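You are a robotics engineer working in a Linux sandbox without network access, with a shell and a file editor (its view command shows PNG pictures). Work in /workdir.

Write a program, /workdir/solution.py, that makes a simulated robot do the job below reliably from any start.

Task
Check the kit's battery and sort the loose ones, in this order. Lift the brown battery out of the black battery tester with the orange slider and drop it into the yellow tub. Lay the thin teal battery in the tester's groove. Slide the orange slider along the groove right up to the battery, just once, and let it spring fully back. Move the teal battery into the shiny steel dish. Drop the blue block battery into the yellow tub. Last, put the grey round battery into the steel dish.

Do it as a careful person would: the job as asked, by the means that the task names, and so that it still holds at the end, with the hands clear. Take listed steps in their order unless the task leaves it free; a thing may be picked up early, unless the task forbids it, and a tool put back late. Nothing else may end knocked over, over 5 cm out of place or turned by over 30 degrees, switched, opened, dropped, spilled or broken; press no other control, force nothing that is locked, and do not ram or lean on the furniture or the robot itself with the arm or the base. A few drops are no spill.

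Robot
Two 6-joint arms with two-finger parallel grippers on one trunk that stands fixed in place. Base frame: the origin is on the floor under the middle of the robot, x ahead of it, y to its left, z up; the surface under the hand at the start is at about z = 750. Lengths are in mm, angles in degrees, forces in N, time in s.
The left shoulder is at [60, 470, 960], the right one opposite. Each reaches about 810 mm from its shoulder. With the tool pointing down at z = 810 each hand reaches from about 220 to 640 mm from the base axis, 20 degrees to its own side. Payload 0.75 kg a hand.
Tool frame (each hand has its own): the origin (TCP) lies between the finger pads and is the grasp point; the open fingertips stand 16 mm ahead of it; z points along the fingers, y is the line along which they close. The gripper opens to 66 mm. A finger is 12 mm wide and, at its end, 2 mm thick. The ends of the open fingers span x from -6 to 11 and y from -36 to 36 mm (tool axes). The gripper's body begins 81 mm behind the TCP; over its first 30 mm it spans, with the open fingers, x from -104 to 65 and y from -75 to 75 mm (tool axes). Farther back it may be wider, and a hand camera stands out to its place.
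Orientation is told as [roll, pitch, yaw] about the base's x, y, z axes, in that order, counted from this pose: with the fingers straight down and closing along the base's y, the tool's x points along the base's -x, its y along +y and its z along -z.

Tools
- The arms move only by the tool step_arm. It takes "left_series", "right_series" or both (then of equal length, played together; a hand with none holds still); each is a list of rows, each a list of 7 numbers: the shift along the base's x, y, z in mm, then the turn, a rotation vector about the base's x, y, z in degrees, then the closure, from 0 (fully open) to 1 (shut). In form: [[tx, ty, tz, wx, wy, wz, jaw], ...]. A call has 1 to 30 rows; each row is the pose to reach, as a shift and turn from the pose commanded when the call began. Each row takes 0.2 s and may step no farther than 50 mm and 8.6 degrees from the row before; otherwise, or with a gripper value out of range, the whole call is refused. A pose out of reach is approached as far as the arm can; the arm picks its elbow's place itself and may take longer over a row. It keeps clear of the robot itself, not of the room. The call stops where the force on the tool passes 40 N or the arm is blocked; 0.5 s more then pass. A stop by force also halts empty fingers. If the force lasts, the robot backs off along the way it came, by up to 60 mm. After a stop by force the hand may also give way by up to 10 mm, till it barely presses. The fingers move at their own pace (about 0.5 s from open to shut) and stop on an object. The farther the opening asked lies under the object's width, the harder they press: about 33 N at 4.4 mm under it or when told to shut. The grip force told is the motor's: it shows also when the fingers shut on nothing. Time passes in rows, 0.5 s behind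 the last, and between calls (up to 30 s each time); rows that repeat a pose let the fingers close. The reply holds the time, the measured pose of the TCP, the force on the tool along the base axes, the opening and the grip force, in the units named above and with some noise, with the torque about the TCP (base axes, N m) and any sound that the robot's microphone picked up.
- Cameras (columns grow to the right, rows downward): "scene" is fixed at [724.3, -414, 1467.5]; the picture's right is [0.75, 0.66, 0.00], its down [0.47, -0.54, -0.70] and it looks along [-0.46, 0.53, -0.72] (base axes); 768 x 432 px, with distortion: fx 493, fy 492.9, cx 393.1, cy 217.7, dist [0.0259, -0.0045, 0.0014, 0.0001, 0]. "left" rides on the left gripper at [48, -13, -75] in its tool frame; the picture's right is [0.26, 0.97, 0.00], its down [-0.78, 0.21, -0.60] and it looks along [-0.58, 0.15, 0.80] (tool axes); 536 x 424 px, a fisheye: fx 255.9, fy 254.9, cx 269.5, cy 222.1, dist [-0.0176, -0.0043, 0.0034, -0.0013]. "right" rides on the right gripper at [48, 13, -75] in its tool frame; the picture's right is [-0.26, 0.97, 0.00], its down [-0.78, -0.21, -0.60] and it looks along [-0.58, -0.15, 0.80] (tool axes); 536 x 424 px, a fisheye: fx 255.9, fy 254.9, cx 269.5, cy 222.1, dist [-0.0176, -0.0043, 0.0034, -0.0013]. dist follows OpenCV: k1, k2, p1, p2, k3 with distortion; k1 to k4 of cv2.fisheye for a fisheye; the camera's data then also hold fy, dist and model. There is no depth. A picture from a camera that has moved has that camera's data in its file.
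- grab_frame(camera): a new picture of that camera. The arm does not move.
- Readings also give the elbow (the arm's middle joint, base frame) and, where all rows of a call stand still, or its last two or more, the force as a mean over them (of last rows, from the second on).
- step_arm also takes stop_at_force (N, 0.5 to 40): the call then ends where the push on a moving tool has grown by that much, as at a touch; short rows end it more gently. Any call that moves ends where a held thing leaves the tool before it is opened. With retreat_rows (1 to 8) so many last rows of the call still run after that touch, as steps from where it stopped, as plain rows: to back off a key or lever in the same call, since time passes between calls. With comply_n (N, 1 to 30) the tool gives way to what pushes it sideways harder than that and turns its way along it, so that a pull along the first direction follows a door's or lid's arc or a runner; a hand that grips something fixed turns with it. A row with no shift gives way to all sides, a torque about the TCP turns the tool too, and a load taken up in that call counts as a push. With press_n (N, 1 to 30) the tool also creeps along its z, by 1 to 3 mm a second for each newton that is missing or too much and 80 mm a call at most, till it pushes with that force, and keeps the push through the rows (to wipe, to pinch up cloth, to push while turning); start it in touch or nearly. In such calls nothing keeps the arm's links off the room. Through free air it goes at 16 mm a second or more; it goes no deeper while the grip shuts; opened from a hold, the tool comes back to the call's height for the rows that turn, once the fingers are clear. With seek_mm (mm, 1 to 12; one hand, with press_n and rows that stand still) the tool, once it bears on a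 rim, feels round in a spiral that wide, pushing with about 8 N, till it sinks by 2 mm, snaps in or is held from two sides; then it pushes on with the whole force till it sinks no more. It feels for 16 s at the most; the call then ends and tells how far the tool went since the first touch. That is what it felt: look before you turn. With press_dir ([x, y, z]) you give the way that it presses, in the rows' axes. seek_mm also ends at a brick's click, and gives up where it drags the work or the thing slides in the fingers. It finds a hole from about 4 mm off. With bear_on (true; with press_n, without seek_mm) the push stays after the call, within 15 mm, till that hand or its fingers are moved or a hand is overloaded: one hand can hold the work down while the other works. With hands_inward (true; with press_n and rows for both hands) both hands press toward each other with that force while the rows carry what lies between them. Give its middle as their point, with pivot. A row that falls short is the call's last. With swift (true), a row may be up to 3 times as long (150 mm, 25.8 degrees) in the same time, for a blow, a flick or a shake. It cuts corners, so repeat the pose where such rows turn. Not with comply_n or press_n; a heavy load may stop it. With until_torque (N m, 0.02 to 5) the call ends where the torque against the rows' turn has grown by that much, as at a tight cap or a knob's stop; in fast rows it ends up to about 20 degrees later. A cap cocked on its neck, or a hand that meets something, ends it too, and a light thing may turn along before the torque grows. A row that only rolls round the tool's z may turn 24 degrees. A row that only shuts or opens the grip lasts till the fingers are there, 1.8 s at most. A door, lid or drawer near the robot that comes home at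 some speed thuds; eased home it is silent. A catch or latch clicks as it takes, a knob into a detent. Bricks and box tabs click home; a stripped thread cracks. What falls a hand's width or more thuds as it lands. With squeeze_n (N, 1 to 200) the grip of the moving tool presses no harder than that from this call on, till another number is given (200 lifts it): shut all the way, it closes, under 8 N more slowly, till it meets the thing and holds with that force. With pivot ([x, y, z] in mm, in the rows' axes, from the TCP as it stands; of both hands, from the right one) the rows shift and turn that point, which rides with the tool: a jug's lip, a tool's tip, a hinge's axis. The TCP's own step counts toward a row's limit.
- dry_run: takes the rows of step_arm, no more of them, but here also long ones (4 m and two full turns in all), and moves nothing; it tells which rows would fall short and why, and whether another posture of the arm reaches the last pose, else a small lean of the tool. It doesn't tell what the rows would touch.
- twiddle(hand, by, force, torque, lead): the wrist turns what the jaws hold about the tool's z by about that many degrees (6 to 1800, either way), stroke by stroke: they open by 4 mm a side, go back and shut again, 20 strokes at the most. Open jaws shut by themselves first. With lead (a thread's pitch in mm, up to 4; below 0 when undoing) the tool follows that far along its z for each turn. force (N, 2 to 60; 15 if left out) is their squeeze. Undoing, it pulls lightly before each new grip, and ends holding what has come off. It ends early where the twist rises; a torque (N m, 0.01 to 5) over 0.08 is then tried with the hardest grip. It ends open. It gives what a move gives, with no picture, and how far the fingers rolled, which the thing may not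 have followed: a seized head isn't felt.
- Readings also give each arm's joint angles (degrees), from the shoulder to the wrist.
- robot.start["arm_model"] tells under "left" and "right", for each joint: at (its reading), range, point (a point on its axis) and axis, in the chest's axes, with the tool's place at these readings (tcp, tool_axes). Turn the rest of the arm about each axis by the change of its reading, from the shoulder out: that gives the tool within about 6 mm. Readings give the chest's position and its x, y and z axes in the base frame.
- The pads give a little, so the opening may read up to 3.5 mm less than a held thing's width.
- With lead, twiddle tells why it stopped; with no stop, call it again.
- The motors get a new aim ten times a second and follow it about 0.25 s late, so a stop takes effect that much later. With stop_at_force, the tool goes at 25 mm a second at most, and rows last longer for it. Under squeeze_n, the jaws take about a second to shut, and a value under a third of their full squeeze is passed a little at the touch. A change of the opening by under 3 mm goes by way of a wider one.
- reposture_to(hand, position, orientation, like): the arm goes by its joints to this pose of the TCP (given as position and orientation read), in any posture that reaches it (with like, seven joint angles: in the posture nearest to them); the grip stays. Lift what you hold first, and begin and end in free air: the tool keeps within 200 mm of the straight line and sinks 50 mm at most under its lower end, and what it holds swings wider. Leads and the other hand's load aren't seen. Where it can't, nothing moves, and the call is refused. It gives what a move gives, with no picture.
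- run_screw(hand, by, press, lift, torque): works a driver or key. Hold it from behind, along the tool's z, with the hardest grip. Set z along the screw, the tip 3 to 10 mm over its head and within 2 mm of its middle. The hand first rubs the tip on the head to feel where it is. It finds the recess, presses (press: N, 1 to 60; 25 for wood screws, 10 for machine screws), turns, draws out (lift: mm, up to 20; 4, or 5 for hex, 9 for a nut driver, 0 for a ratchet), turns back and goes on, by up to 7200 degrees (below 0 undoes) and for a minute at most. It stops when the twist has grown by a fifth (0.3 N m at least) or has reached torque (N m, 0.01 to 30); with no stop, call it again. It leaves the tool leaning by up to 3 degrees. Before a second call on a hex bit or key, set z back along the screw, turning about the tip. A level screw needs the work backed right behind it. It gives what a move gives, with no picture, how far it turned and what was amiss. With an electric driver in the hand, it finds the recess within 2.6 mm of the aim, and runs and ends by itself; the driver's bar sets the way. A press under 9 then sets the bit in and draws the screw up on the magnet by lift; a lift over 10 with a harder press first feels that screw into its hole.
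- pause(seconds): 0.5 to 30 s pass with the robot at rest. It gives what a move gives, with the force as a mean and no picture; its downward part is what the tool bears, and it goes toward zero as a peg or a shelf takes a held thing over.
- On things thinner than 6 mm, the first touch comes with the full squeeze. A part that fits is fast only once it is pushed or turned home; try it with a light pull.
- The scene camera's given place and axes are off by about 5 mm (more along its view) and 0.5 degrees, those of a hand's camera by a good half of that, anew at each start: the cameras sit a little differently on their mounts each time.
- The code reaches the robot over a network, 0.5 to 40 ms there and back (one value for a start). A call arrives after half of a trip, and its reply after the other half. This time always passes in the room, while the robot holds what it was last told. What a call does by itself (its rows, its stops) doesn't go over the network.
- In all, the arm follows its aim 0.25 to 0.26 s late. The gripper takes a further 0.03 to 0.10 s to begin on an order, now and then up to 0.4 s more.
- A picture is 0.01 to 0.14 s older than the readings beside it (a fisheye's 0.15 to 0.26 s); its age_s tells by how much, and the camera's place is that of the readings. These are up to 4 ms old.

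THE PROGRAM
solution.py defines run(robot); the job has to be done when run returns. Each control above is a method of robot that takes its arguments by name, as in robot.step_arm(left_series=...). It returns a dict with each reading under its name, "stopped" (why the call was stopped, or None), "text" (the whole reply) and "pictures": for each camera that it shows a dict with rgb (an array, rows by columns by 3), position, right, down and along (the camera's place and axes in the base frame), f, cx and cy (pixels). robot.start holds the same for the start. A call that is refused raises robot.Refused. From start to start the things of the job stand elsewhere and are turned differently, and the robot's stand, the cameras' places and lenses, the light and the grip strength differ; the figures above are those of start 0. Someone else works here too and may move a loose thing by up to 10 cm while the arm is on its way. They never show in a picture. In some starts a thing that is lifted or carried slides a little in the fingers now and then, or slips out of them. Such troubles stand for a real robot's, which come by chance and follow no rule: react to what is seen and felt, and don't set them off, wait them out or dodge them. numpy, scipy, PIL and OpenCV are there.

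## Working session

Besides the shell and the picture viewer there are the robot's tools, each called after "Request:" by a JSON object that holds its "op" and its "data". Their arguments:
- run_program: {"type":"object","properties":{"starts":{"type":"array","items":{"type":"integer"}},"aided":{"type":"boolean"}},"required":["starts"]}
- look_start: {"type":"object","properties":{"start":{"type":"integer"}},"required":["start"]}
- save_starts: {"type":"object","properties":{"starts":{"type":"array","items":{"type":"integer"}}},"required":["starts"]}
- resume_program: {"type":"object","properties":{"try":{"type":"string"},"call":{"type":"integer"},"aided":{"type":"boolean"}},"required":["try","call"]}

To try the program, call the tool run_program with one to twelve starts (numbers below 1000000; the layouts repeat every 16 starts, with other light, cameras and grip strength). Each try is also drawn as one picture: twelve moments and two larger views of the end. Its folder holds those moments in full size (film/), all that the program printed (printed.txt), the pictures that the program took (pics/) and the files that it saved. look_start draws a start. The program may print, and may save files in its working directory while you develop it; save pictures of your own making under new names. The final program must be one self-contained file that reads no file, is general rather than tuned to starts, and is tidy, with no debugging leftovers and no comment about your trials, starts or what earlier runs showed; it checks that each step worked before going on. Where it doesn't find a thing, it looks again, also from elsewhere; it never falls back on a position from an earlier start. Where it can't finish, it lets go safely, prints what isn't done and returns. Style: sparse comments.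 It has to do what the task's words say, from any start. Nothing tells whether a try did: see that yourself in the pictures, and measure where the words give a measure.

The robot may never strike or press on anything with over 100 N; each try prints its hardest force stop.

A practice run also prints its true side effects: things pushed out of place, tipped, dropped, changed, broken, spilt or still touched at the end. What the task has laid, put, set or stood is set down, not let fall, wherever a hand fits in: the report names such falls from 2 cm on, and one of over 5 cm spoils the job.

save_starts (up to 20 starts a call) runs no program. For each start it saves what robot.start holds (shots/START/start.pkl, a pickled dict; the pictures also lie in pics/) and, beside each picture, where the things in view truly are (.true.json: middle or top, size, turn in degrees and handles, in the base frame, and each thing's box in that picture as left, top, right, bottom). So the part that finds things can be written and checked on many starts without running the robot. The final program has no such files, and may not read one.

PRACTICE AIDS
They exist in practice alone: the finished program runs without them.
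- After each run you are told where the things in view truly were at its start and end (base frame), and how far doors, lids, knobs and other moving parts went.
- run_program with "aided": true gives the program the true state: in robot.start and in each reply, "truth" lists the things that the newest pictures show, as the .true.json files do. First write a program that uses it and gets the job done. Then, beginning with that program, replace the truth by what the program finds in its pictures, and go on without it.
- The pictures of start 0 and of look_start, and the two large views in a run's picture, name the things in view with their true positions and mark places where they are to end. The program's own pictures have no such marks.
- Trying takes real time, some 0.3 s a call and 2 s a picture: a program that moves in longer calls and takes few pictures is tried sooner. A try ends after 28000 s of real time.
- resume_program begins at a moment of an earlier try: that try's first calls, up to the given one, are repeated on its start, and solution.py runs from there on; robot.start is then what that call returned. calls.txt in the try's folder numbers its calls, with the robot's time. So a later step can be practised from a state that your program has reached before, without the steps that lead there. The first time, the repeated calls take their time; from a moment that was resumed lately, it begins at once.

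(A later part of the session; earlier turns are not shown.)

```bash
cd /workdir; cat src/a_geometry.py src/b_shapes.py
```

```text
"""Check the kit's battery in the tester and sort the loose batteries.

The arms are soft and their readings are off by degrees, so each hand is first
calibrated on the tester, and every grasp and set-down is steered by the hand's
own camera.  Lengths are in mm, angles in degrees, poses are 4 x 4 matrices.
"""
import itertools
import math
from contextlib import suppress
from functools import cached_property

import cv2
import numpy as np
from scipy.optimize import least_squares
from scipy.spatial.transform import Rotation

BENCH = 750.0
TRAVEL_HEIGHT = 118.0
WORK_AREA = ((170, 700), (-450, 520))
EASY_REACH = 680.0
STAND = ((-300, -700, 0), (195, 700, 835))
UP = np.array([0.0, 0.0, 1.0])
FINGERS_DOWN = np.diag([-1.0, 1.0, -1.0, 1.0])


class Trouble(Exception):
    """The job cannot go on."""


class Slipped(Exception):
    """What a hand held has left it."""


# ---------------------------------------------------------------- geometry

def unit(v):
    return v / (np.linalg.norm(v, axis=-1, keepdims=True) + 1e-12)


def ramp(x, low, high):
    return np.clip((x - low) / (high - low), 0, 1)


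def wrap(angle, period=360):
    return (angle + period / 2) % period - period / 2


def ticks(reach, step):
    return np.arange(-(reach // step), reach // step + 1) * step


def frame(place=(0, 0, 0), turn=(0, 0, 0)):
    pose = np.eye(4)
    pose[:3, :3] = cv2.Rodrigues(np.radians(np.array(turn, float)))[0]
    pose[:3, 3] = place
    return pose


def spin(x=0, y=0, z=0):
    return frame(turn=(x, y, z))


def shift(x=0, y=0, z=0):
    return frame((x, y, z))


def inverse(pose):
    back = np.eye(4)
    back[:3, :3] = pose[:3, :3].T
    back[:3, 3] = -pose[:3, :3].T @ pose[:3, 3]
    return back


def apply(pose, points):
    return np.asarray(points) @ pose[:3, :3].T + pose[:3, 3]


def turn_of(pose):
    return Rotation.from_matrix(pose[:3, :3]).as_rotvec(degrees=True)


def difference(goal, pose):
    """The shift and the turn that lead from pose to goal, in their common axes."""
    return np.r_[goal[:3, 3] - pose[:3, 3], turn_of(goal @ inverse(pose))]


def distance(goal, pose):
    step = difference(goal, pose)
    return max(np.linalg.norm(step[:3]), 1.5 * np.linalg.norm(step[3:]))


def moved(pose, step):
    result = spin(*step[3:]) @ pose
    result[:3, 3] = pose[:3, 3] + step[:3]
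    return result


def heading(pose):
    return np.degrees(np.arctan2(pose[1, 0], pose[0, 0]))


def level(pose):
    return frame(pose[:3, 3], (0, 0, heading(pose)))


def gap(a, b):
    return np.hypot(*(a[:2, 3] - b[:2, 3]))


def stepped(pose, steps, points):
    """Where points of a body get to with each step (x, y, turn) in the plane of its pose."""
    x, y, turn = np.array(steps, float).T[..., None]
    a, b, c = np.reshape(points, (-1, 3)).T
    cos, sin = np.cos(np.radians(turn)), np.sin(np.radians(turn))
    return apply(pose, np.stack([x + cos * a - sin * b, y + sin * a + cos * b, c + 0 * x], -1))


def corners(low, high, radius=0.0):
    """The corners of a box, rounded off by the radius."""
    low, high = np.array(low, float), np.array(high, float)
    around = unit(np.array([d for d in itertools.product((0, 1), repeat=3) if any(d)], float))
    reach = (high - low) / 2 - radius + radius * (around if radius else around[:1])
    signs = np.array(list(itertools.product((-1, 1), repeat=3)))
    return ((low + high) / 2 + signs[:, None] * reach).reshape(-1, 3)


def along(start, end, spacing, inset=0.0):
    """Points on a line, and the line's direction at each."""
    start, end = np.array(start, float), np.array(end, float)
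    length = np.linalg.norm(end - start)
    count = max(1, int((length - 2 * inset) / spacing))
    at = inset + (np.arange(count) + 0.5) / count * (length - 2 * inset)
    way = (end - start) / length
    return start + at[:, None] * way, np.tile(way, (count, 1))


def wireframe(vertices, spacing):
    """Points on the edges of a body whose eight corners are listed like those of a box."""
    lines = [along(vertices[i], vertices[i | bit], spacing)[0]
             for i in range(8) for bit in (1, 2, 4) if not i & bit]
    return np.vstack(lines + [vertices])


def silhouette(points, eye):
    """Those corners of a convex body that form its outline as seen from the eye."""
    rays = points - eye
    ahead = unit(unit(rays).mean(0))
    side = unit(np.cross(ahead, (0.31, 0.53, 0.07)))
    flat = rays @ np.array([side, np.cross(ahead, side)]).T / np.maximum(rays @ ahead, 1e-3)[:, None]
    return points[cv2.convexHull(np.float32(1000 * flat), returnPoints=False).ravel()]


def outline(points, eye, spacing):
    ring = silhouette(points, eye)
    sides = [along(a, b, spacing, 0.7) for a, b in zip(ring, np.roll(ring, -1, 0))
             if np.linalg.norm(b - a) > 4]
    return np.vstack([s[0] for s in sides]), np.vstack([s[1] for s in sides])


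def behind(points, eye, low, high):
    """Which points a box hides from the eye."""
    rays = eye - points + 1e-9
    a, b = (np.array(low) - points) / rays, (np.array(high) - points) / rays
    enter, leave = np.minimum(a, b).max(1), np.maximum(a, b).min(1)
    return (enter < leave) & (leave > 0)


def box_distance(points, low, high):
    beyond = np.maximum(np.array(low) - points, points - np.array(high))
    return np.linalg.norm(np.maximum(beyond, 0), axis=-1) + np.minimum(beyond.max(-1), 0)


# ------------------------------------------------------------------ shapes
# parts:  convex bodies by colour, with the width of the ring that sets them off
# edges:  (colour, points, directions, a point inside) as seen from an eye
# solids: boxes to keep clear of
# least:  the score from which a find counts
# crisp:  the share of the outline that has to be found again to follow the thing
# leeway: how far a fit may stray from a first guess, along and about the shape's axes

class Block:
    period, least, crisp = 180, 0.22, 0.42
    leeway = (8, 8, 2, 1, 1, 8)

    def __init__(self, colour, size, radius=0.0):
        self.colour, self.size = colour, np.array(size, float)
        self.rest = self.size[2] / 2
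        self.body = corners(-self.size / 2, self.size / 2, radius)
        self.parts = [(colour, self.body, 6)]
        self.solids = [(-self.size / 2, self.size / 2)]
        self.skin = wireframe(corners(*self.solids[0]), 6)

    def edges(self, eye):
        return [(self.colour, *outline(self.body, eye, 1.5), np.zeros(3))]


class Cell(Block):
    """A round battery that lies along its x axis."""

    def __init__(self, colour, length, diameter, least):
        super().__init__(colour, (length, diameter, diameter))
        self.half, self.least = length / 2 - 0.8, least
        self.body = np.array([(x, self.rest * np.cos(a), self.rest * np.sin(a))
                              for x in (-self.half, self.half) for a in np.arange(12) * np.pi / 6])
        self.parts = [(colour, self.body, 5)]

    def edges(self, eye, far_rim=False):
        """Three pieces of each flank, both ends, and on demand the far rim of an end that faces the eye."""
        facing = np.arctan2(eye[2], eye[1])
        spread = np.arccos(min(1, self.rest / np.hypot(eye[1], eye[2])))
        share = np.linspace(-1, 1, 8)
        pieces = [((k + 0.45 * share) * self.half / 1.5, facing + side * spread + 0 * share, (1, 0))
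                  for side in (-1, 1) for k in (-1, 0, 1)]
        pieces += [(end * self.half + 0 * share, facing + 0.6 * spread * share, (0, 1)) for end in (-1, 1)]
        if far_rim and abs(eye[0]) > self.half + 8:
            pieces.append((np.sign(eye[0]) * self.half + 0 * share, facing + np.pi + 0.8 * share, (0, 1)))
        return [(self.colour, np.c_[x, self.rest * np.cos(a), self.rest * np.sin(a)],
                 np.c_[straight + 0 * a, -bent * np.sin(a), bent * np.cos(a)], np.zeros(3))
                for x, a, (straight, bent) in pieces]


class Bin(Block):
    """An open box."""
    least, crisp = 0.28, 0.55

    def __init__(self, colour, size, wall):
        super().__init__(colour, size)
        self.period = 90 if size[0] == size[1] else 180
        x, y, z = self.size / 2
        self.parts = [(colour, self.body, 9)]
        self.wall, self.floor, self.base = wall, wall - z, self.solids[0]
        self.solids = [((-x, -y, -z), (wall - x, y, z)), ((x - wall, -y, -z), (x, y, z)),
                       ((-x, -y, -z), (x, wall - y, z)), ((-x, y - wall, -z), (x, y, z))]

    def edges(self, eye):
        return [(self.colour, *outline(self.body, eye, 3), np.zeros(3))]


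class Dish(Bin):
    """Its outside mirrors the bench, so only its mouth has a colour; its rim outshines the walls."""

    def __init__(self, colour, size, wall):
        super().__init__(colour, size, wall)
        self.parts = [(colour, self.body[self.body[:, 2] > 0], 9)]

    def edges(self, eye):
        found, half = [], self.size / 2
        for axis, sign in itertools.product((0, 1), (-1, 1)):
            out, across = sign * np.eye(3)[axis], (half - 2) * np.eye(3)[1 - axis]
            outer_wall = (eye @ out - half[axis]) / eye[2]
            colour = 'pale' if outer_wall > 0.08 else 'dark' if outer_wall < -0.12 else self.colour
            middle = half * UP + (half[axis] - self.wall * (colour == 'dark')) * out
            found.append((colour, *along(middle - across, middle + across, 3), half * UP))
        return found


class Tester:
    """Its origin is the middle of the groove's floor; x runs from the slider to the post."""
    period, least, crisp = 360, 0.25, 0.55
    leeway = (10, 10, 6, 2, 2, 6)
    rest, floor = 14.0, 0.0
    size = np.array([96.0, 48.0, 32.0])
    base = ((-49, -14, -14), (47, 34, 0))
    slider = ((-38.3, -8.15, 0.5), (-28.3, 8.15, 18.3))
    post = ((28.7, -9.5, 0), (36.5, 9.5, 13.6))
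    load = ((-26, -8, 0), (26, 8, 15))
    ridge, room, click, travel = 5.5, 28.0, 8.5, 12.5
    display = np.array([(x, y, 0.36) for x in (-10.2, 36.2) for y in (15.4, 29.63)])
    housing = corners(*base, 2.1)
    knob = corners(*slider, 1.8)
    body = np.vstack([housing, knob])
    parts = [('dark', housing, 6), ('pale', display, 3), ('orange', knob, 4)]
    solids = [base, slider, post]

    def edges(self, eye):
        found = []
        for colour, body, spacing, screens in (
                ('pale', self.display, 1.5, (self.post, self.load, self.slider)),
                ('dark', self.housing, 2.5, (self.post, self.load, self.slider)),
                ('orange', self.knob, 1.0, (self.load,))):
            points, ways = outline(body, eye, spacing)
            keep = points[:, 2] > -7
            for low, high in screens:
                keep &= ~behind(points, eye, np.array(low) - 1, np.array(high) + 1)
            found.append((colour, points[keep], ways[keep], body.mean(0)))
        return found


class Fingers:
    """The two fingers at an opening, in the tool's frame."""
    widest = 66.0
    tip = np.array([2.6, 0.0, 16.5])
    wedge = np.array([(7.4, 0, 16.6), (7.4, 2.9, 16.6), (-2.15, 0, 16.6), (-2.15, 2.9, 16.6),
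                      (20, 5, -45), (20, 29, -45), (-26, 6, -52), (-26, 30, -52)])
    knuckle = np.array([(x, y, z) for y in (5, 28) for x, z in
                        ((14, -22), (26, -30), (32, -38), (32, -72), (-30, -72), (-26, -52))])
    palm = np.vstack([wireframe(corners((-104, -75, -111), (65, 75, -81)), 15),
                      wireframe(corners((25, -35, -81), (70, 35, -66)), 15)])
    hull = np.vstack([palm, corners((-2, -36, 16), (7, 36, 17))])
    finger = np.vstack([wireframe(wedge, 5), knuckle])

    def __init__(self, opening):
        self.sides = [lambda points, s=s: (np.array(points) + (0, opening / 2, 0)) * (1, s, 1)
                      for s in (-1, 1)]
        self.bodies = [side(body) for side in self.sides for body in (self.wedge, self.knuckle)]
        self.skin = np.vstack([side(self.finger) for side in self.sides])

    def edges(self, eye):
        lines = (((7.42, 2.87, 16.6), (12.3, 13.1, -7.4)), ((7.42, 0, 16.6), (-2.14, 0, 16.6)),
                 ((-2.14, 0, 16.6), (-12.7, 2.9, -13.4)))
        return [('dark', *along(*side(line), 1.3, 1.8), side((2, 4, 0)))
                for side in self.sides for line in lines]


TESTER = Tester()
KNOB = Block('orange', np.ptp(TESTER.slider, axis=0), 1.8)
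TUB = Bin('yellow', (90, 90, 70), 2)
DISH = Dish('steel', (110, 85, 16), 1.5)
HOLDERS = ('tub', 'dish', 'tester')
SHAPES = {
    'tester': [TESTER],
    'tub': [TUB],
    'dish': [DISH],
    'brown battery': [Cell('brown', 50.5, 14.4, 0.22)],
    'teal battery': [Cell('teal', 44.5, 10.5, 0.34)],
    'grey battery': [Cell('grey', 50.5, 14.4, 0.32)],
    'block battery': [Block('blue', size, 2.5) for size in ((25.6, 16.6, 45.4), (45.4, 25.6, 16.6), (45.4, 16.6, 25.6))],
}


class Thing:
    def __init__(self, shape, pose, score=1.0):
        self.shape, self.pose, self.score = shape, pose, score

    @property
    def place(self):
        return self.pose[:3, 3]

    @property
    def width(self):
        """Of a load, in the tool's frame: its size along the line on which the fingers close."""
        return self.shape.size[np.abs(self.pose[1, :2]).argmax()]

    def local(self, points):
        return apply(inverse(self.pose), points)

    def covers(self, point, margin=0):
        low, high = np.array(self.shape.base)[:, :2]
        return box_distance(self.local(point)[..., :2], low, high) < -margin


def by_score(thing):
    return thing.score
```

```bash
cd /workdir; cat src/c_vision.py
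```

```text
# ------------------------------------------------------------------ vision

# Colours as soft limits (from no to yes) on View.hues: logarithms of the colour
# ratios and of the brightness, all taken relative to the wood of the bench.
COLOURS = {
    'dark': (('light', -0.3, -0.7),),
    'pale': (('light', -0.6, -0.3),),
    'orange': (('red', 0.2, 0.4), ('blue', -0.05, -0.25), ('light', -1.2, -0.9)),
    'yellow': (('blue', -0.3, -0.6), ('red', 0.3, 0.2), ('red', -0.45, -0.3)),
    'steel': (('blue', 0.03, 0.1), ('blue', 0.45, 0.3), ('red', -0.35, -0.25), ('light', -1.4, -1.0)),
    'brown': (('red', 0.04, 0.14), ('red', 0.55, 0.42), ('blue', -0.2, -0.1), ('light', -0.1, -0.3)),
    'teal': (('red', -0.06, -0.18), ('red', -1.05, -0.8), ('green', 0.02, 0.12), ('blue', -0.09, 0.0),
             ('blue', 0.31, 0.21), ('light', 0.1, -0.15)),
    'grey': (('blue', 0.07, 0.18), ('blue', 0.55, 0.4), ('red', -0.2, -0.1), ('light', -0.9, -0.6)),
    'blue': (('blue', 0.27, 0.45), ('red', -1.2, -0.9)),
}
# Mixes of red, green and blue that step down across a colour's border.
CONTRASTS = {
    'dark': (-0.33, -0.33, -0.33), 'pale': (0.33, 0.33, 0.33), 'orange': (1, -0.5, -0.5),
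    'yellow': (0.5, 0.5, -1), 'steel': (-1, 0, 1), 'blue': (-0.5, -0.3, 0.8),
}
# These colours keep their hue in light and shade, so their borders are sought in the hue alone.
BY_HUE = ('steel', 'blue')
# Gleam and shadow never take on these colours.
VIVID = ('yellow', 'blue')


def pick_out(image, pixels):
    pixels = np.float32(pixels)
    return cv2.remap(image, pixels[..., 0], pixels[..., 1], cv2.INTER_LINEAR)


def camera_pose(picture):
    left, _, right = np.linalg.svd(np.array([picture[k] for k in ('right', 'down', 'along')], float).T)
    pose = frame(picture['position'])
    pose[:3, :3] = left @ right
    return pose


class View:
    """A picture, the camera's pose, and which pixels show the room."""

    def __init__(self, picture, pose):
        self.lens, self.pose = picture, pose
        self.raw = cv2.GaussianBlur(np.float32(picture['rgb']), (0, 0), 0.6)
        self.seen = np.zeros(self.raw.shape[:2], np.float32)
        self.seen[3:-3, 3:-3] = 1
        if picture.get('model') == 'fisheye':
            rows, columns = np.indices(self.seen.shape)
            self.seen[np.hypot(columns - picture['cx'], rows - picture['cy']) > picture['f']] = 0
        self.maps = {}

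    def project(self, points):
        x, y, z = np.moveaxis(apply(inverse(self.pose), points), -1, 0)
        k = list(self.lens.get('dist', ())) + [0] * 5
        if self.lens.get('model') == 'fisheye':
            r = np.hypot(x, y) + 1e-9
            t = np.minimum(np.arctan2(r, z), 1.6)
            scale = t * np.polyval([k[3], k[2], k[1], k[0], 1], t * t) / r
            u, v = x * scale, y * scale
        else:
            a, b = np.clip([x, y] / np.maximum(z, 1), -1.5, 1.5)
            r = a * a + b * b
            scale = np.polyval([k[4], k[1], k[0], 1], r)
            u = a * scale + 2 * k[2] * a * b + k[3] * (r + 2 * a * a)
            v = b * scale + 2 * k[3] * a * b + k[2] * (r + 2 * b * b)
        return np.stack([self.lens['f'] * u + self.lens['cx'],
                         self.lens.get('fy', self.lens['f']) * v + self.lens['cy']], -1)

    def cover(self, body, margin):
        """The pixels that a convex body covers."""
        ring = silhouette(body, self.pose[:3, 3])
        steps = np.linspace(0, 1, 8, endpoint=False)[:, None]
        border = ring[:, None] + (np.roll(ring, -1, 0) - ring)[:, None] * steps
        mask = np.zeros(self.seen.shape, np.uint8)
        cv2.fillPoly(mask, [np.int32(np.round(self.project(border.reshape(-1, 3))))], 1)
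        return cv2.dilate(mask, np.ones((2 * margin + 1,) * 2, np.uint8)) > 0

    def hide(self, body, margin=3):
        self.seen[self.cover(body, margin)] = 0

    def shows(self, thing):
        """The share of a thing's outline that is in sight."""
        points, _ = outline(apply(thing.pose, thing.shape.body), self.pose[:3, 3], 3)
        return float(pick_out(self.seen, self.project(points)[None]).mean())

    def grid(self, middle, reach, step):
        """The pixels of a level square of points around the middle."""
        x, y = np.meshgrid(ticks(reach, step), ticks(reach, step))
        return self.project(np.stack([x, y, 0 * x], -1) + middle)

    @cached_property
    def balanced(self):
        x, y = np.meshgrid(*(np.arange(*span, 6.0) for span in WORK_AREA))
        pixels = self.project(np.stack([x, y, 0 * x + BENCH], -1))
        area = np.abs(np.linalg.det(np.stack(np.gradient(pixels, axis=(0, 1)), -1)))
        weight = (area * pick_out(self.seen, pixels)).ravel()
        samples = pick_out(self.raw, pixels).reshape(-1, 3) + 8
        weight *= (samples.mean(1) > 70) & (samples[:, 2] > 0.55 * samples[:, 1])
        if weight.sum() == 0:
            return self.raw / 170
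        chosen = np.searchsorted(np.cumsum(weight), np.linspace(0.001, 0.999, 999) * weight.sum())
        level = samples[chosen].mean(1, keepdims=True)
        wood = np.median(samples[chosen] / level, 0) * np.median(level)
        return np.float32((self.raw + 8) / wood)

    @cached_property
    def hues(self):
        red, green, blue = np.moveaxis(np.log(self.balanced + 1e-3), -1, 0)
        return {'red': red - green, 'blue': blue - green, 'green': 2 * green - red - blue,
                'light': np.log(self.balanced.mean(2) + 1e-3)}

    def colour(self, name):
        if name not in self.maps:
            self.maps[name] = np.float32(np.prod([ramp(self.hues[k], *span) for k, *span in COLOURS[name]], 0))
            if name == 'steel':
                overexposed = ramp(self.raw.min(2), 225, 245)
                self.maps[name] = np.maximum(self.maps[name], overexposed)
        return self.maps[name]

    @cached_property
    def clutter(self):
        """How surely each pixel shows something other than the bare bench."""
        tint = np.maximum(np.abs(self.hues['red']), np.abs(self.hues['blue']))
        return np.float32(np.maximum(ramp(tint, 0.1, 0.2), ramp(self.hues['light'], -0.55, -0.85)))

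    def match(self, shape, near, reach, headings=None):
        """The best fit by colour of a shape that stands level within reach of a point."""
        near = np.array(near, float)
        eye = self.pose[:3, 3] - near
        step = max(1.0, min(shape.size[:2]) / 30)
        if headings is None:
            headings = np.arange(0, shape.period, 7.5)

        def shadow(body, angle):
            points = apply(spin(z=angle), body)
            stretch = eye[2] / np.maximum(eye[2] - points[:, 2:], 0.3 * eye[2])
            return (eye[:2] + (points[:, :2] - eye[:2]) * stretch) / step

        half = int(max(np.abs(shadow(shape.body, a)).max() for a in headings) + 10 / step)
        span = int(reach / step)
        pixels = self.grid(near, (half + span + 0.5) * step, step)
        seen = pick_out(self.seen, pixels)
        layers = [pick_out(self.colour(part[0]), pixels) * seen for part in shape.parts]
        best = Thing(shape, frame(near), -1.0)
        for angle in headings:
            score = 0
            for layer, (_, body, ring) in zip(layers, shape.parts):
                inside = np.zeros((2 * half + 1,) * 2, np.uint8)
                hull = cv2.convexHull(np.int32(np.round(16 * (shadow(body, angle) + half))))
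                cv2.fillConvexPoly(inside, hull, 1, shift=4)
                away = cv2.distanceTransform(1 - inside, cv2.DIST_L2, 3) * step
                for sign, mask in ((1, inside), (-1, (away > step) & (away <= ring + step))):
                    mask = np.float32(mask / max(1, mask.sum()))
                    shown = cv2.matchTemplate(seen, mask, cv2.TM_CCORR)
                    score += sign * cv2.matchTemplate(layer, mask, cv2.TM_CCORR) / np.maximum(shown, 0.65)
            score = score / len(layers)
            row, column = np.unravel_index(score.argmax(), score.shape)
            if score[row, column] > best.score:
                place = near + (step * (column - span), step * (row - span), 0)
                best = Thing(shape, frame(place, (0, 0, angle)), float(score[row, column]))
        return best

    def candidates(self, shape, middle, reach, floor=BENCH):
        """Matches at the likeliest patches of a shape's colour, the best first."""
        step = 3.0
        centre = np.r_[middle[:2], floor + shape.rest]
        pixels = self.grid(centre, reach, step)
        colour, body, _ = shape.parts[-1]
        layer = pick_out(self.colour(colour) * self.seen, pixels)
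        scale = np.ptp(body, axis=0)[:2].min() / step
        blobs = cv2.GaussianBlur(layer, (0, 0), 0.35 * scale) - cv2.GaussianBlur(layer, (0, 0), 1.2 * scale)
        found = []
        for _ in range(10):
            row, column = np.unravel_index(blobs.argmax(), blobs.shape)
            if blobs[row, column] < 0.06:
                break
            place = centre + (step * (column - len(blobs) // 2), step * (row - len(blobs) // 2), 0)
            cv2.circle(blobs, (int(column), int(row)), int(max(shape.size[:2]) / 2 / step), 0, -1)
            if all(low < value < high for value, (low, high) in zip(place, WORK_AREA)):
                found.append(self.match(shape, place, max(shape.size[:2]) / 2))
                if colour in VIVID:
                    found[-1].score *= self.apart(found[-1])
        return sorted(found, key=by_score, reverse=True)

    def apart(self, thing):
        """1 if a match stands alone, 0 if it is a piece of something larger of its colour."""
        half = thing.shape.size / 2
        inner, outer = (self.cover(apply(thing.pose, corners(-half - margin, half + margin)), 1) for margin in (2, 12))
        ring = self.seen * (outer & ~inner)
        return ramp((ring * self.colour(thing.shape.colour)).sum() / max(1, ring.sum()), 0.14, 0.04)

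    @cached_property
    def slopes(self):
        """The change per pixel of brightness and hue, to the right and downward."""
        image = np.float32(np.dstack([self.hues['light'], 1.5 * self.hues['red'], 1.5 * self.hues['blue']]))
        return [cv2.Sobel(image, -1, *order, scale=1 / 8) for order in ((1, 0), (0, 1))]

    def rate_cell(self, shape, pose, steps, by_colour):
        """How well a cell's outline and its colour fit after each of the steps."""
        pieces = shape.edges(apply(inverse(pose), self.pose[:3, 3]), far_rim=not by_colour)
        points, ways = (np.array([piece[k] for piece in pieces]) for k in (1, 2))
        normals = unit(self.project(apply(pose, points + 0.1 * ways)) - self.project(apply(pose, points)))
        normals = normals[..., ::-1] * (1, -1)

        def sample(local, *images):
            pixels = self.project(stepped(pose, steps, local))
            return [pick_out(image, pixels).reshape(len(steps), *local.shape[:-1], -1) for image in images]

        def share(local):
            seen, colour = sample(local, self.seen, self.colour(shape.colour))
            return (seen * colour).mean((1, 2, 3)) / np.maximum(seen.mean((1, 2, 3)), 0.5)

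        seen, rightward, downward = sample(points, self.seen, *self.slopes)
        slope = seen * (rightward * normals[..., :1] + downward * normals[..., 1:])
        shown = seen.mean((2, 3))
        strength = np.linalg.norm(slope.mean(2), axis=2) / np.maximum(shown, 0.3)
        edges = (shown * strength / (strength + 0.06)).sum(1) / np.maximum(shown.sum(1), 4)
        if not by_colour:
            return edges, np.ones(len(steps))
        flanks, ends = points[:6, ::3], points[6:, ::3]
        return edges, (share(np.vstack([flanks * (1, k, k) for k in (0.25, 0.7)]))
                       - share(np.vstack([flanks * (1, 1.45, 1.45), ends * (1.12, 1, 1)])))

    def settle(self, shape, pose, reach=(8, 6, 9), pitch=(4, 0.5, 1.5), penalty=None, by_colour=True):
        """Moves a cell (along, across, turn) to where it fits best."""
        step = np.zeros(3)
        for spans, pitches in ((reach, pitch), ((min(8, reach[0]), 0, 0), (0.5, 1, 1)),
                               (np.minimum(reach, (1, 1, 2)), (0.5, 0.25, 0.5))):
            steps = step + np.array(list(itertools.product(*map(ticks, spans, pitches))))
            edges, tint = self.rate_cell(shape, pose, steps, by_colour)
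            edges -= penalty(steps) if penalty else 0
            best = np.argmax(edges + 0.4 * tint)
            step = steps[best]
        return Thing(shape, pose @ frame((*step[:2], 0), (0, 0, step[2])), edges[best] * tint[best])

    def fit(self, guess):
        """Makes a match by colour exact; as a box may be half hidden, it is also tried crosswise."""
        shape = guess.shape
        if isinstance(shape, Cell):
            return self.settle(shape, guess.pose)
        crosswise = self.match(shape, guess.place, shape.size[0] / 3, heading(guess.pose) + 90 + ticks(8, 4))
        fits = [(self.refine(shape, start.pose, shape.leeway), start.score) for start in (guess, crosswise)]
        fit, tint = max(fits, key=lambda pair: pair[0].score ** 3 * pair[1])
        return Thing(shape, fit.pose, fit.score * tint)

    def trace(self, shape, pose, reach):
        """The shape's visible edge points, and where the picture has them."""
        found = []
        offsets = np.arange(-reach - 1, reach + 1.1, 0.5)
        for colour, points, ways, inner in shape.edges(apply(inverse(pose), self.pose[:3, 3])):
            if len(points) == 0:
                continue
            pixels = self.project(apply(pose, points))
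            normals = unit(self.project(apply(pose, points + 0.1 * ways)) - pixels)[:, ::-1] * (1, -1)
            normals *= np.sign(((pixels - self.project(apply(pose, inner))) * normals).sum(1))[:, None]
            lines = pixels[:, None] + offsets[:, None] * normals[:, None]
            profile = pick_out(self.balanced, lines)
            profile = (np.log(profile + 0.1) if colour in BY_HUE else profile) @ np.float32(CONTRASTS[colour])
            drop = (profile[:, :-2] - profile[:, 2:]) * (pick_out(self.seen, lines)[:, 1:-1] > 0.99)
            k = 1 + (drop * (1 - 0.5 * (offsets[1:-1] / reach) ** 2))[:, 1:-1].argmax(1)
            before, peak, after = (drop[np.arange(len(k)), k + i] for i in (-1, 0, 1))
            fine = np.clip((before - after) / np.minimum(2 * (before - 2 * peak + after), -1e-6), -1, 1)
            spots = pixels + (offsets[k + 1] + fine / 2)[:, None] * normals
            shown = pick_out(self.seen, pixels[None])[0] > 0.99
            found.append([a[shown] for a in (points, spots, normals, ramp(peak, 0.015, 0.05))])
        return [np.concatenate(column) for column in zip(*found)]

    def refine(self, shape, start, doubt, reaches=(7, 5, 3, 2, 2)):
        """Fits a pose to the picture's edges; doubt is its leeway along and about its own axes.

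        The score is the share of the visible outline that lies on an edge.
        """
        step, share = np.zeros(6), 0.0
        prior = 1 / np.array(doubt, float) ** 2
        for reach in reaches:
            points, spots, normals, strength = self.trace(shape, start @ frame(step[:3], step[3:]), reach)
            if strength.sum() < 10:
                return Thing(shape, start, 0.0)

            def misses(s):
                return ((self.project(apply(start @ frame(s[:3], s[3:]), points)) - spots) * normals).sum(1)

            for _ in range(3):
                miss = misses(step)
                slopes = np.array([misses(step + e) - miss for e in 1e-3 * np.eye(6)]) * 1e3
                weight = strength / (1 + (miss / max(0.5, reach / 3)) ** 2)
                step = step - np.linalg.solve(slopes * weight @ slopes.T + np.diag(prior),
                                              slopes @ (weight * miss) + prior * step)
            share = np.mean(strength * (np.abs(misses(step)) < 1.2))
        return Thing(shape, start @ frame(step[:3], step[3:]), share)
```

```bash
cd /workdir; cat src/d_arm.py src/e_bench.py
```

```text
# --------------------------------------------------------------------- arm

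def eased(rows):
    share = np.linspace(0, 1, int(rows) + 2)[1:]
    return share * share * (3 - 2 * share)


def in_hand(tool, thing):
    """The thing as a load, in the tool's frame; a cell's turn about its axis is left out."""
    pose = inverse(tool) @ thing.pose
    if isinstance(thing.shape, Cell):
        pose[:3, 1] = unit(np.cross(-UP, pose[:3, 0]))
        pose[:3, 2] = np.cross(pose[:3, 0], pose[:3, 1])
    return Thing(thing.shape, pose)


class Arm:
    """A chain of six joints with a gripper and a camera.

    angles are as read; offsets are what has to be added to get the true ones.
    """
    hinges = np.eye(3)[[2, 1, 1, 2, 1, 2]]
    limits = np.array([(-130, -30, 30, -80, 18, -165), (130, 77, 155, 80, 120, 165)])
    backlash = np.array([0.13, 1.2, 0.42, 0.22, 0.25, 0.17])

    def __init__(self, robot, side):
        self.robot, self.side = robot, side
        model = robot.start['arm_model'][side]
        points = np.array([model['point'][k] for k in (1, 3, 5)] + [model['tcp']], float)
        self.shoulder = points[0] + robot.start['chest position']
        self.links = np.linalg.norm(np.diff(points, axis=0), axis=1)
        self.offsets, self.lead = np.zeros(6), np.zeros(6)
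        self.closure, self.load, self.calibrated = 0.0, None, False
        self.read(robot.start)
        self.mount = inverse(self.pose) @ camera_pose(robot.start['pictures'][side])

    def read(self, reply):
        pose = frame(reply[self.side + '_position'])
        pose[:3, :3] = Rotation.from_euler('xyz', reply[self.side + '_orientation'], degrees=True).as_matrix()
        self.angles = self.solve(pose @ FINGERS_DOWN)
        self.opening = reply[self.side + '_gripper_width']
        self.lift_force = reply[self.side + '_ft_force'][2]
        self.clicked = 'click' in str(reply.get('heard'))

    @property
    def pose(self):
        return self.forward(self.angles + self.offsets)

    def forward(self, angles):
        upper, fore, hand = self.links
        pose = frame(self.shoulder)
        for hinge, angle, length in zip(self.hinges, angles, (0, upper, fore, 0, 0, hand)):
            pose = pose @ frame(turn=angle * hinge) @ shift(z=length)
        return pose

    def solve(self, pose):
        upper, fore, hand = self.links
        x, y, z = pose[:3, 3] - hand * pose[:3, 2] - self.shoulder
        bend = math.acos(min(1, (x * x + y * y + z * z - upper ** 2 - fore ** 2) / (2 * upper * fore)))
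        lift = math.atan2(math.hypot(x, y), z) - math.atan2(fore * math.sin(bend), upper + fore * math.cos(bend))
        swing = math.atan2(y, x)
        wrist = spin(y=-math.degrees(lift + bend)) @ spin(z=-math.degrees(swing)) @ pose
        return np.degrees([swing, lift, bend, math.atan2(wrist[1, 2], wrist[0, 2]),
                           math.acos(np.clip(wrist[2, 2], -1, 1)), math.atan2(wrist[2, 1], -wrist[2, 0])])

    def effort(self, pose):
        """How awkward a pose of the tool is; infinite if it is out of reach."""
        angles = self.solve(pose) - self.offsets
        if np.any(angles < self.limits[0]) or np.any(angles > self.limits[1]):
            return np.inf
        straight = np.maximum(0, (50, 35) - angles[[2, 4]]) / (16, 10)
        return 16 * (1 + pose[2, 2]) + straight @ straight + (angles[5] / 150) ** 2

    def stance(self, point, lean=0, side=0, turn=0):
        """A pose of the tool at a point, its tips leaning away from the shoulder."""
        x, y, _ = point - self.shoulder
        return (frame(point, (0, 0, np.degrees(np.arctan2(y, x)))) @ spin(y=-lean) @ spin(x=side)
                @ spin(z=turn) @ FINGERS_DOWN)

    def vantage(self, point, distance, lean=0, side=0, turn=0):
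        """A pose within reach from which the camera sees the point."""
        for farther in range(0, 400, 50):
            for more in range(0, 41 - lean, 5):
                pose = self.lifted(self.stance(point, lean + more, side, turn) @ shift(-15, 0, -distance - farther))
                if np.isfinite(self.effort(pose)) and self.solve(pose)[2] > 42:
                    return pose
        return None

    def above(self, goal, height):
        """A pose over the goal, leaning so that the big joints need not reverse on the way down."""
        outward = unit((goal[:3, 3] - self.shoulder) * (1, 1, 0))
        return moved(goal, height * np.r_[UP, 0.086 * np.cross(outward, UP) + 0.06 * outward])

    def high_above(self, goal):
        return self.lifted(self.above(goal, self.lifted(goal)[2, 3] - goal[2, 3]))

    def lifted(self, pose):
        """The pose, raised till the hand and its load pass over all that stands on the bench.

        It is drawn in where the elbow would come near to straight.
        """
        bodies = [Fingers.hull] + ([apply(self.load.pose, self.load.shape.body)] if self.load else [])
        lowest = min(apply(pose, body)[:, 2].min() for body in bodies)
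        pose = shift(z=max(0, BENCH + TRAVEL_HEIGHT - lowest)) @ pose
        x, y, z = pose[:3, 3] - self.links[2] * pose[:3, 2] - self.shoulder
        reach = np.sqrt(max(1, (0.95 * self.links[:2].sum()) ** 2 - z * z))
        inward = min(0, reach / np.hypot(x, y) - 1)
        return shift(inward * x, inward * y) @ pose

    def send(self, rows):
        reply = self.robot.step_arm(**{self.side + '_series': [[*map(float, row), self.closure] for row in rows]})
        self.read(reply)
        if self.load and self.opening < 3.5:
            self.load = None
            raise Slipped
        return not reply['stopped']

    def follow(self, path, pressing=False):
        """Leads the joints along a path, each as far ahead as its friction holds it back."""
        path = [angles - self.offsets for angles in path]
        while path:
            at, command = self.angles, self.angles + self.lead
            origin, rows = self.forward(command), [np.zeros(6)]
            while path and len(rows) < 24 and np.linalg.norm(rows[-1][3:]) < 130:
                angles = path.pop(0)
                driven = np.abs(angles - at) > (0.03, 0.04, 0.05, 0.1, 0.1, 0.15)
                command = np.where(driven, angles + np.sign(angles - at) * self.backlash, command)
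                at = np.where(driven, angles, at)
                row = difference(self.forward(command), origin)
                parts = int(np.max(np.linalg.norm((row - rows[-1]).reshape(2, 3), axis=1) / (48, 8.3))) + 1
                rows += list(np.linspace(rows[-1], row, parts + 1)[1:])
            finished = self.send((rows[1:] + rows[-1:])[:30])
            self.lead = command - (self.angles if pressing and finished else at)
            if not finished:
                return

    def distance_to(self, goal):
        return distance(goal, self.pose)

    def aim(self, goal, pace=12, pressing=False):
        start = self.pose
        step = difference(goal, start)
        rows = max(np.linalg.norm(step[:3]) / pace, np.linalg.norm(step[3:]) / 4)
        self.follow([self.solve(moved(start, share * step)) for share in eased(rows)], pressing)

    def glide(self, goal, tolerance):
        for _ in range(3):
            if self.distance_to(goal) > tolerance:
                self.aim(goal, 14)

    def rise(self):
        if self.lifted(self.pose)[2, 3] > self.pose[2, 3] + 50:
            self.aim(shift(z=25) @ self.pose, 5)
        self.glide(self.lifted(self.pose), 12)

    def travel(self, goal, tolerance=14):
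        """Goes up, across and down."""
        high = self.lifted(goal)
        if gap(goal, self.pose) > 15 or np.linalg.norm(difference(goal, self.pose)[3:]) > 10:
            for pace in (28, 14, 8):
                self.rise()
                start, end = self.angles + self.offsets, self.solve(high)
                rows = max(np.linalg.norm((high - self.pose)[:3, 3]), 5.5 * np.abs(end - start).max()) / pace
                self.follow([self.solve(self.lifted(self.forward(start + share * (end - start))))
                             for share in eased(rows)])
                if self.distance_to(high) < 35:
                    break
            else:
                raise Trouble(f'the {self.side} arm is blocked')
        self.glide(goal, tolerance)

    def give(self, newtons):
        """How far below a surface the command has to lie for the soft arm to press that hard."""
        return newtons * (np.hypot(*(self.pose[:2, 3] - self.shoulder[:2])) / 640) ** 2

    def touch_down(self, goal):
        """Lowers the hand till it rests on something; tells how far above the goal that is."""
        self.aim(self.above(goal, 14), 6)
        free, step = self.lift_force, self.give(6)
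        for depth in np.arange(step - 1, 10, step):
            self.aim(self.above(goal, -depth), 3, pressing=True)
            height = self.pose[2, 3] - goal[2, 3]
            if self.lift_force > free + 4 or height + depth > 2.5:
                break
        return height

    def push(self, way, opening=None):
        """Shifts the command as it stands, so that a push that has built up lasts."""
        command = self.solve(shift(*way) @ self.forward(self.angles + self.lead))
        if opening is not None:
            self.closure = 1 - opening / Fingers.widest
        self.send(np.outer(eased(np.linalg.norm(way) / 2.5), np.r_[way, 0, 0, 0]))
        self.lead = command - self.angles

    def grip(self, opening):
        closure = float(np.clip(1 - opening / Fingers.widest, 0, 1))
        if closure != self.closure:
            self.closure = closure
            self.send(np.zeros((3, 6)))

    def look(self):
        picture = self.robot.grab_frame(camera=self.side)['pictures'][self.side]
        view = View(picture, self.pose @ self.mount)
        for body in Fingers(self.opening).bodies:
            view.hide(apply(self.pose, body), 3 if self.calibrated else 10)
        if self.load:
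            self.sight_load(view)
            view.hide(apply(self.pose @ self.load.pose, self.load.shape.body), 5)
        return view

    def sight_load(self, view):
        """Sees how far a cell has slid along between the fingers."""
        shape, pose = self.load.shape, self.pose @ self.load.pose
        if isinstance(shape, Cell):
            stayed, slid = (view.settle(shape, pose, (reach, 1.5, 3), (0.5, 0.25, 1), by_colour=False,
                                        penalty=lambda steps: np.abs(steps) @ (0.003, 0.008, 0.002))
                            for reach in (1, 14))
            if slid.score > stayed.score + 0.06:
                self.load.pose = self.load.pose @ shift(x=(inverse(pose) @ slid.pose)[0, 3])

    def sight_fingers(self, view):
        """The camera's mount as the open fingers show it."""
        fit = View(view.lens, self.mount).refine(Fingers(Fingers.widest), np.eye(4),
                                                 (5, 5, 5, 0.1, 0.1, 0.1), (20, 20, 12, 6, 3, 2))
        return fit.score, inverse(fit.pose) @ self.mount

    def fit_offsets(self, sights, guess):
        """Finds the offsets under which all sights show one tester that stands level on the bench."""
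        def tester(x):
            return frame((x[6], x[7], BENCH + TESTER.rest), (0, 0, x[8]))

        def misses(x):
            seen = [difference(self.forward(angles + x[:6]) @ self.mount @ sight, tester(x)) for angles, sight in sights]
            return np.r_[np.ravel(np.array(seen) / (0.8, 0.8, 0.8, 0.5, 0.5, 0.3)),
                         x[:6] / 2, (x[6:8] - guess[:2, 3]) / 12]

        angles, sight = sights[-1]
        last = self.forward(angles + self.offsets) @ self.mount @ sight
        fit = least_squares(misses, np.r_[self.offsets, last[:2, 3], heading(last)])
        if np.abs(fit.fun[:6 * len(sights)]).max() < 4:
            self.offsets, self.calibrated = fit.x[:6], True
        return tester(fit.x)


# ------------------------------------------------------------------- bench

def cheapest(options, extra):
    """Of the pairs (cost, option), the one that costs least once the extra is added."""
    best = (np.inf, None)
    for cost, option in sorted(options, key=lambda pair: pair[0]):
        if cost >= best[0]:
            break
        total = cost + extra(option)
        if total < best[0]:
            best = (total, option)
    return best


def approach_gap(load, in_groove):
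    """How wide the fingers stand before they take a thing; in the groove they land on its ridges."""
    return load.width + 4.5 if in_groove else release_gap(load, False)


def release_gap(load, in_groove):
    """How wide the fingers open to let go; in the groove they must not pinch its outer sides."""
    return max(28, load.width + 8) if in_groove else load.width + (8 if isinstance(load.shape, Cell) else 14)


class Bench:
    """What is known about the things on the bench, and where a hand fits among them."""

    def __init__(self, arms):
        self.arms, self.things, self.failed, self.view = arms, {}, [], None

    def holder(self, point):
        """The name of the tub, dish or tester that a point lies over, if any."""
        return next((name for name in HOLDERS if name in self.things and self.things[name].covers(point)), None)

    def floor_under(self, point):
        holder = self.things.get(self.holder(point))
        return holder.place[2] + holder.shape.floor if holder else BENCH

    def contents(self, holder):
        return [name for name, thing in self.things.items() if name not in HOLDERS and self.holder(thing.place) == holder]

    def holds(self, target, name):
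        thing, holder = self.things[name], self.things[target]
        if target == 'tester':
            x, y, _ = holder.local(thing.place)
            askew = abs(wrap(heading(thing.pose) - heading(holder.pose), 180))
            return abs(x) + thing.shape.size[0] / 2 < TESTER.room + 3 and abs(y) < 3 and askew < 6
        return bool(holder.covers(apply(thing.pose, thing.shape.body), -2.5).all())

    def note(self, name, thing):
        """Notes where a thing is now; what it holds has moved along."""
        old = self.things.get(name, thing)
        turn = heading(old.pose) + wrap(heading(thing.pose) - heading(old.pose), thing.shape.period)
        pose = frame(thing.place, (0, 0, turn))
        for other in self.contents(name):
            self.things[other].pose = pose @ inverse(old.pose) @ self.things[other].pose
        self.things[name] = Thing(thing.shape, pose, thing.score)
        return True

    def plausible(self, name, guess):
        """Only near to where a thing was is it sought fallen over or at the edge of the hands' reach."""
        if name in self.things and gap(self.things[name].pose, guess.pose) < 200:
            return True
        return guess.shape is SHAPES[name][0] and np.hypot(*guess.place[:2]) < EASY_REACH

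    def spot(self, name, near, reach):
        """Looks for a thing in the newest view, near a point, and notes where it is."""
        loose, found = name not in HOLDERS, []
        for shape, floor in itertools.product(SHAPES[name], [BENCH] + [BENCH + TESTER.rest] * loose):
            for guess in self.view.candidates(shape, near, reach, floor)[:3]:
                if guess.score > 0.15 and self.plausible(name, guess) and (not loose or self.may_lie(guess, floor)):
                    found.append(self.view.fit(guess))
                    found[-1].score *= ramp(self.view.shows(found[-1]), 0.3, 0.85) if loose else 1
        best = max(found, key=by_score, default=None)
        if best and best.score > best.shape.least:
            return self.note(name, best)
        if name not in self.things or not isinstance(SHAPES[name][0], Cell):
            return False
        return any(holder in self.things and gap(self.things[holder].pose, self.things[name].pose) < 100 and look(name)
                   for holder, look in (('dish', self.spot_in_dish), ('tester', self.spot_in_groove)))

    def may_lie(self, guess, floor):
        """What shows in the tub's mouth is in the tub, and gleam on a holder is no grey battery."""
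        holder, tub = self.holder(guess.place), self.things['tub']
        in_tub = behind(tub.local([guess.place]), tub.local(self.view.pose[:3, 3]), *TUB.base)[0]
        gleaming = holder and guess.shape.colour == 'grey'
        return not in_tub and not gleaming and (holder == 'tester') == (floor > BENCH)

    def spot_in_groove(self, name):
        shape = SHAPES[name][0]
        if shape.colour == 'grey' or not self.track('tester'):
            return False
        fit = self.view.settle(shape, self.things['tester'].pose @ shift(z=shape.rest), (8, 1, 0), (1, 0.5, 1),
                               lambda steps: 0.02 * np.maximum(0, np.abs(steps[:, 0]) + shape.half - TESTER.room))
        return fit.score > max(0.6 * shape.least, 0.7 * self.view.settle(shape, fit.pose).score) and self.note(name, fit)

    def spot_in_dish(self, name):
        """Goes by the outline alone, as the dish's gleam drowns colours; away from the last place it must be plain."""
        if not self.track('dish'):
            return False
        shape, dish = SHAPES[name][0], self.things['dish']
        others = [self.things[other] for other in self.contents('dish') if other != name]
        axis = np.outer(np.linspace(-1, 1, 5), (shape.half, 0, 0))

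        def settle(start, *search):
            def penalty(steps):
                points = stepped(start, steps, axis)
                free = dish.covers(points, 3).all(1) & dish.covers(points[:, 1:-1], shape.rest).all(1)
                for other in others:
                    free &= box_distance(other.local(points), *other.shape.solids[0]).min(1) > shape.rest - 3
                return 1.0 - free
            return self.view.settle(shape, start, *search, penalty=penalty, by_colour=False)

        height, left_at = dish.place[2] + DISH.floor + shape.rest, self.things[name]
        stayed = settle(frame((*left_at.place[:2], height), (0, 0, heading(left_at.pose))))
        if stayed.score > 0.44:
            return self.note(name, stayed)
        starts = [frame((*dish.place[:2], height), (0, 0, turn)) for turn in range(0, 180, 30)]
        best = max((settle(settle(start, (35, 50, 12), (7, 1, 6)).pose) for start in starts), key=by_score)
        return best.score > 0.62 and self.note(name, best)

    def track(self, name):
        """Checks in the newest view that a thing is still where it was, and notes that more exactly."""
        thing = self.things[name]
        shape, floor = thing.shape, BENCH if name in HOLDERS else self.floor_under(thing.place)
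        known = frame((*thing.place[:2], floor + shape.rest), (0, 0, heading(thing.pose)))
        if isinstance(shape, Cell):
            if self.holds('tester', name):
                return self.spot_in_groove(name)
            fit = self.view.settle(shape, known)
            return fit.score > 0.8 * shape.least and self.note(name, fit)
        guess = self.view.match(shape, known[:3, 3], 12, [heading(known)])
        fit = max((self.view.refine(shape, pose, shape.leeway) for pose in (known, guess.pose)), key=by_score)
        return guess.score > 0.12 and fit.score > shape.crisp and self.note(name, fit)

    def update(self, name):
        """Follows a thing in the newest view, also if someone has moved it or its holder."""
        holder = self.holder(self.things[name].place)
        if name not in HOLDERS and holder:
            self.update(holder)
        return self.track(name) or self.spot(name, self.things[name].place, 130)

    def crowding(self, points, floor, but):
        """The cost of passing near other things with these points."""
        room = np.inf
        for name, thing in self.things.items():
            if name != but and np.hypot(*(thing.place - points[0])[:2]) < 220:
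                local = thing.local(points)
                room = min([room] + [box_distance(local, low, high).min() for low, high in thing.shape.solids
                                     if thing.place[2] + high[2] > floor + 2])
        return np.inf if room < 1.5 else (max(0, 9 - room) / 3) ** 2

    def hand_crowding(self, tool, opening, floor, but):
        """The cost of a hand's nearness to things, to the robot's stand and to poses that have failed."""
        points = apply(tool, np.vstack([Fingers(opening).skin, Fingers.palm]))
        to_stand = box_distance(points, *STAND).min()
        if to_stand < 0 or points[-len(Fingers.palm):, 2].min() < BENCH + 35:
            return np.inf
        repeats = sum(distance(tool, pose) < 12 for pose in self.failed)
        return self.crowding(points, floor, but) + 3 * ramp(to_stand, 30, 0) + 4 * repeats

    def litter(self, points, seen):
        """The share of these points at which the newest view shows something besides the bench."""
        pixels = self.view.project(points)[None]
        return float(np.mean(pick_out(self.view.clutter, pixels) * pick_out(seen, pixels)))

    def grasps(self, arm, name, by_ends):
        """For each lean of the hand, the best (cost, pose of the tool) to take a thing with."""
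        thing = self.things[name]
        in_groove, on_bench = self.holds('tester', name), self.holder(thing.place) is None
        shape, crosswise = thing.shape, spin(z=90 * by_ends)
        opening = approach_gap(Thing(shape, crosswise), in_groove)
        floor = thing.place[2] - shape.rest + TESTER.ridge * in_groove
        tips = np.array([(x, s * (opening / 2 + 2.9), 16.5) for x in (-2.2, 7.4) for s in (-1, 1)])
        landing = np.array([(x, s * (opening / 2 + y), 12) for x in range(-9, 16, 2)
                            for y in range(-1, 12, 2) for s in (-1, 1)])
        seen = self.view.seen * ~self.view.cover(apply(thing.pose, shape.body), 3)
        offsets = (0, -5, 5, -10, 10) if shape.size[0] > 40 and not by_ends else (0,)

        def extra(pose):
            spots = np.c_[apply(pose, landing)[:, :2], np.full(len(landing), floor + 4)]
            return self.hand_crowding(pose, opening, floor, name) + 60 * on_bench * self.litter(spots, seen)

        for lean in (0, -10, 10, -20, 20, -28, 28):
            options = []
            for turn, offset, roll in itertools.product((0, 180), offsets, (0, -7, 7, -14, 14)):
                pose = (thing.pose @ crosswise @ shift(x=offset) @ spin(z=turn) @ spin(x=roll) @ spin(y=lean)
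                        @ FINGERS_DOWN @ shift(*(7.5 * UP - Fingers.tip)))
                pose = pose @ shift(z=max(0, floor - apply(pose, tips)[:, 2].min()) / pose[2, 2])
                turning = abs(arm.solve(pose)[5] - arm.angles[5]) / 180
                options.append((arm.effort(pose) + (offset / 8) ** 2 + (roll / 9) ** 2 + turning, pose))
            yield cheapest(options, extra)

    def resting_places(self, shape, target):
        """(cost, pose) of the ways in which a thing may lie at its target."""
        if target == 'tester':
            for x, turn in itertools.product((0, -3, 3), (0, 180)):
                yield abs(x) / 6, self.things[target].pose @ frame((x, 0, shape.rest + TESTER.ridge - 1), (0, 0, turn))
        elif target == 'dish':
            dish = self.things[target]
            for x, y, turn in itertools.product(range(-30, 31, 10), range(-20, 21, 10), range(0, 360, 30)):
                pose = frame((x, y, DISH.floor + shape.rest), (0, 0, turn))
                if np.all(np.abs(apply(pose, shape.body)[:, :2]) < DISH.size[:2] / 2 - 8):
                    in_the_way = ramp(abs(pose[:2, 1] @ (x, y)), 18, 0)
                    yield 2 * in_the_way, dish.pose @ pose
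        else:
            patch = np.array([(x, y, 0) for x in range(-40, 41, 8) for y in range(-40, 41, 8)])
            for x, y in itertools.product(range(260, 560, 20), range(-240, 241, 20)):
                spots = patch + (x, y, BENCH + 2)
                cost = self.crowding(spots, BENCH, None) + 60 * self.litter(spots, self.view.seen)
                if target == 'relay':
                    cost += max(np.linalg.norm(arm.shoulder[:2] - (x, y)) / 600 for arm in self.arms) ** 12
                if np.isfinite(cost):
                    for turn in (90, 270):
                        yield cost, frame((x, y, BENCH + shape.rest), (0, 0, turn))

    def set_down(self, arm, name, load, target):
        """The best (cost, pose of the tool) to let go of a load at."""
        options = []
        if target == 'tub':
            tub = self.things[target]
            for depth, lean, turn in itertools.product((20, 5, -10, -25), range(0, 51, 10), range(-90, 91, 30)):
                point = tub.place + (TUB.size[2] / 2 - depth) * UP
                pose = arm.stance(point, lean, 0, turn) @ shift(*-load.place)
                options.append((arm.effort(pose) + (20 - depth) / 15, pose))
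        else:
            rolls = (0, -10, 10, -20, 20, -28, 28) if isinstance(load.shape, Cell) else (0,)
            for (cost, rest), roll in itertools.product(self.resting_places(load.shape, target), rolls):
                pose = rest @ spin(x=roll) @ inverse(load.pose)
                options.append((arm.effort(pose) + cost + (roll / (5 if target == 'tester' else 14)) ** 2, pose))
        floor = BENCH + TESTER.rest * (target == 'tester')

        def extra(pose):
            turning = abs(arm.solve(pose)[5] - arm.angles[5]) / 180
            return (self.hand_crowding(pose, release_gap(load, target == 'tester'), floor, name) + turning
                    + self.crowding(apply(pose @ load.pose, load.shape.skin), floor, name))

        return cheapest(options, extra)

    def plan_put(self, arm, name, load, goals):
        """The best (cost, goal) among goals that are given with their surcharges."""
        return cheapest(goals, lambda goal: self.set_down(arm, name, load, goal)[0])
```

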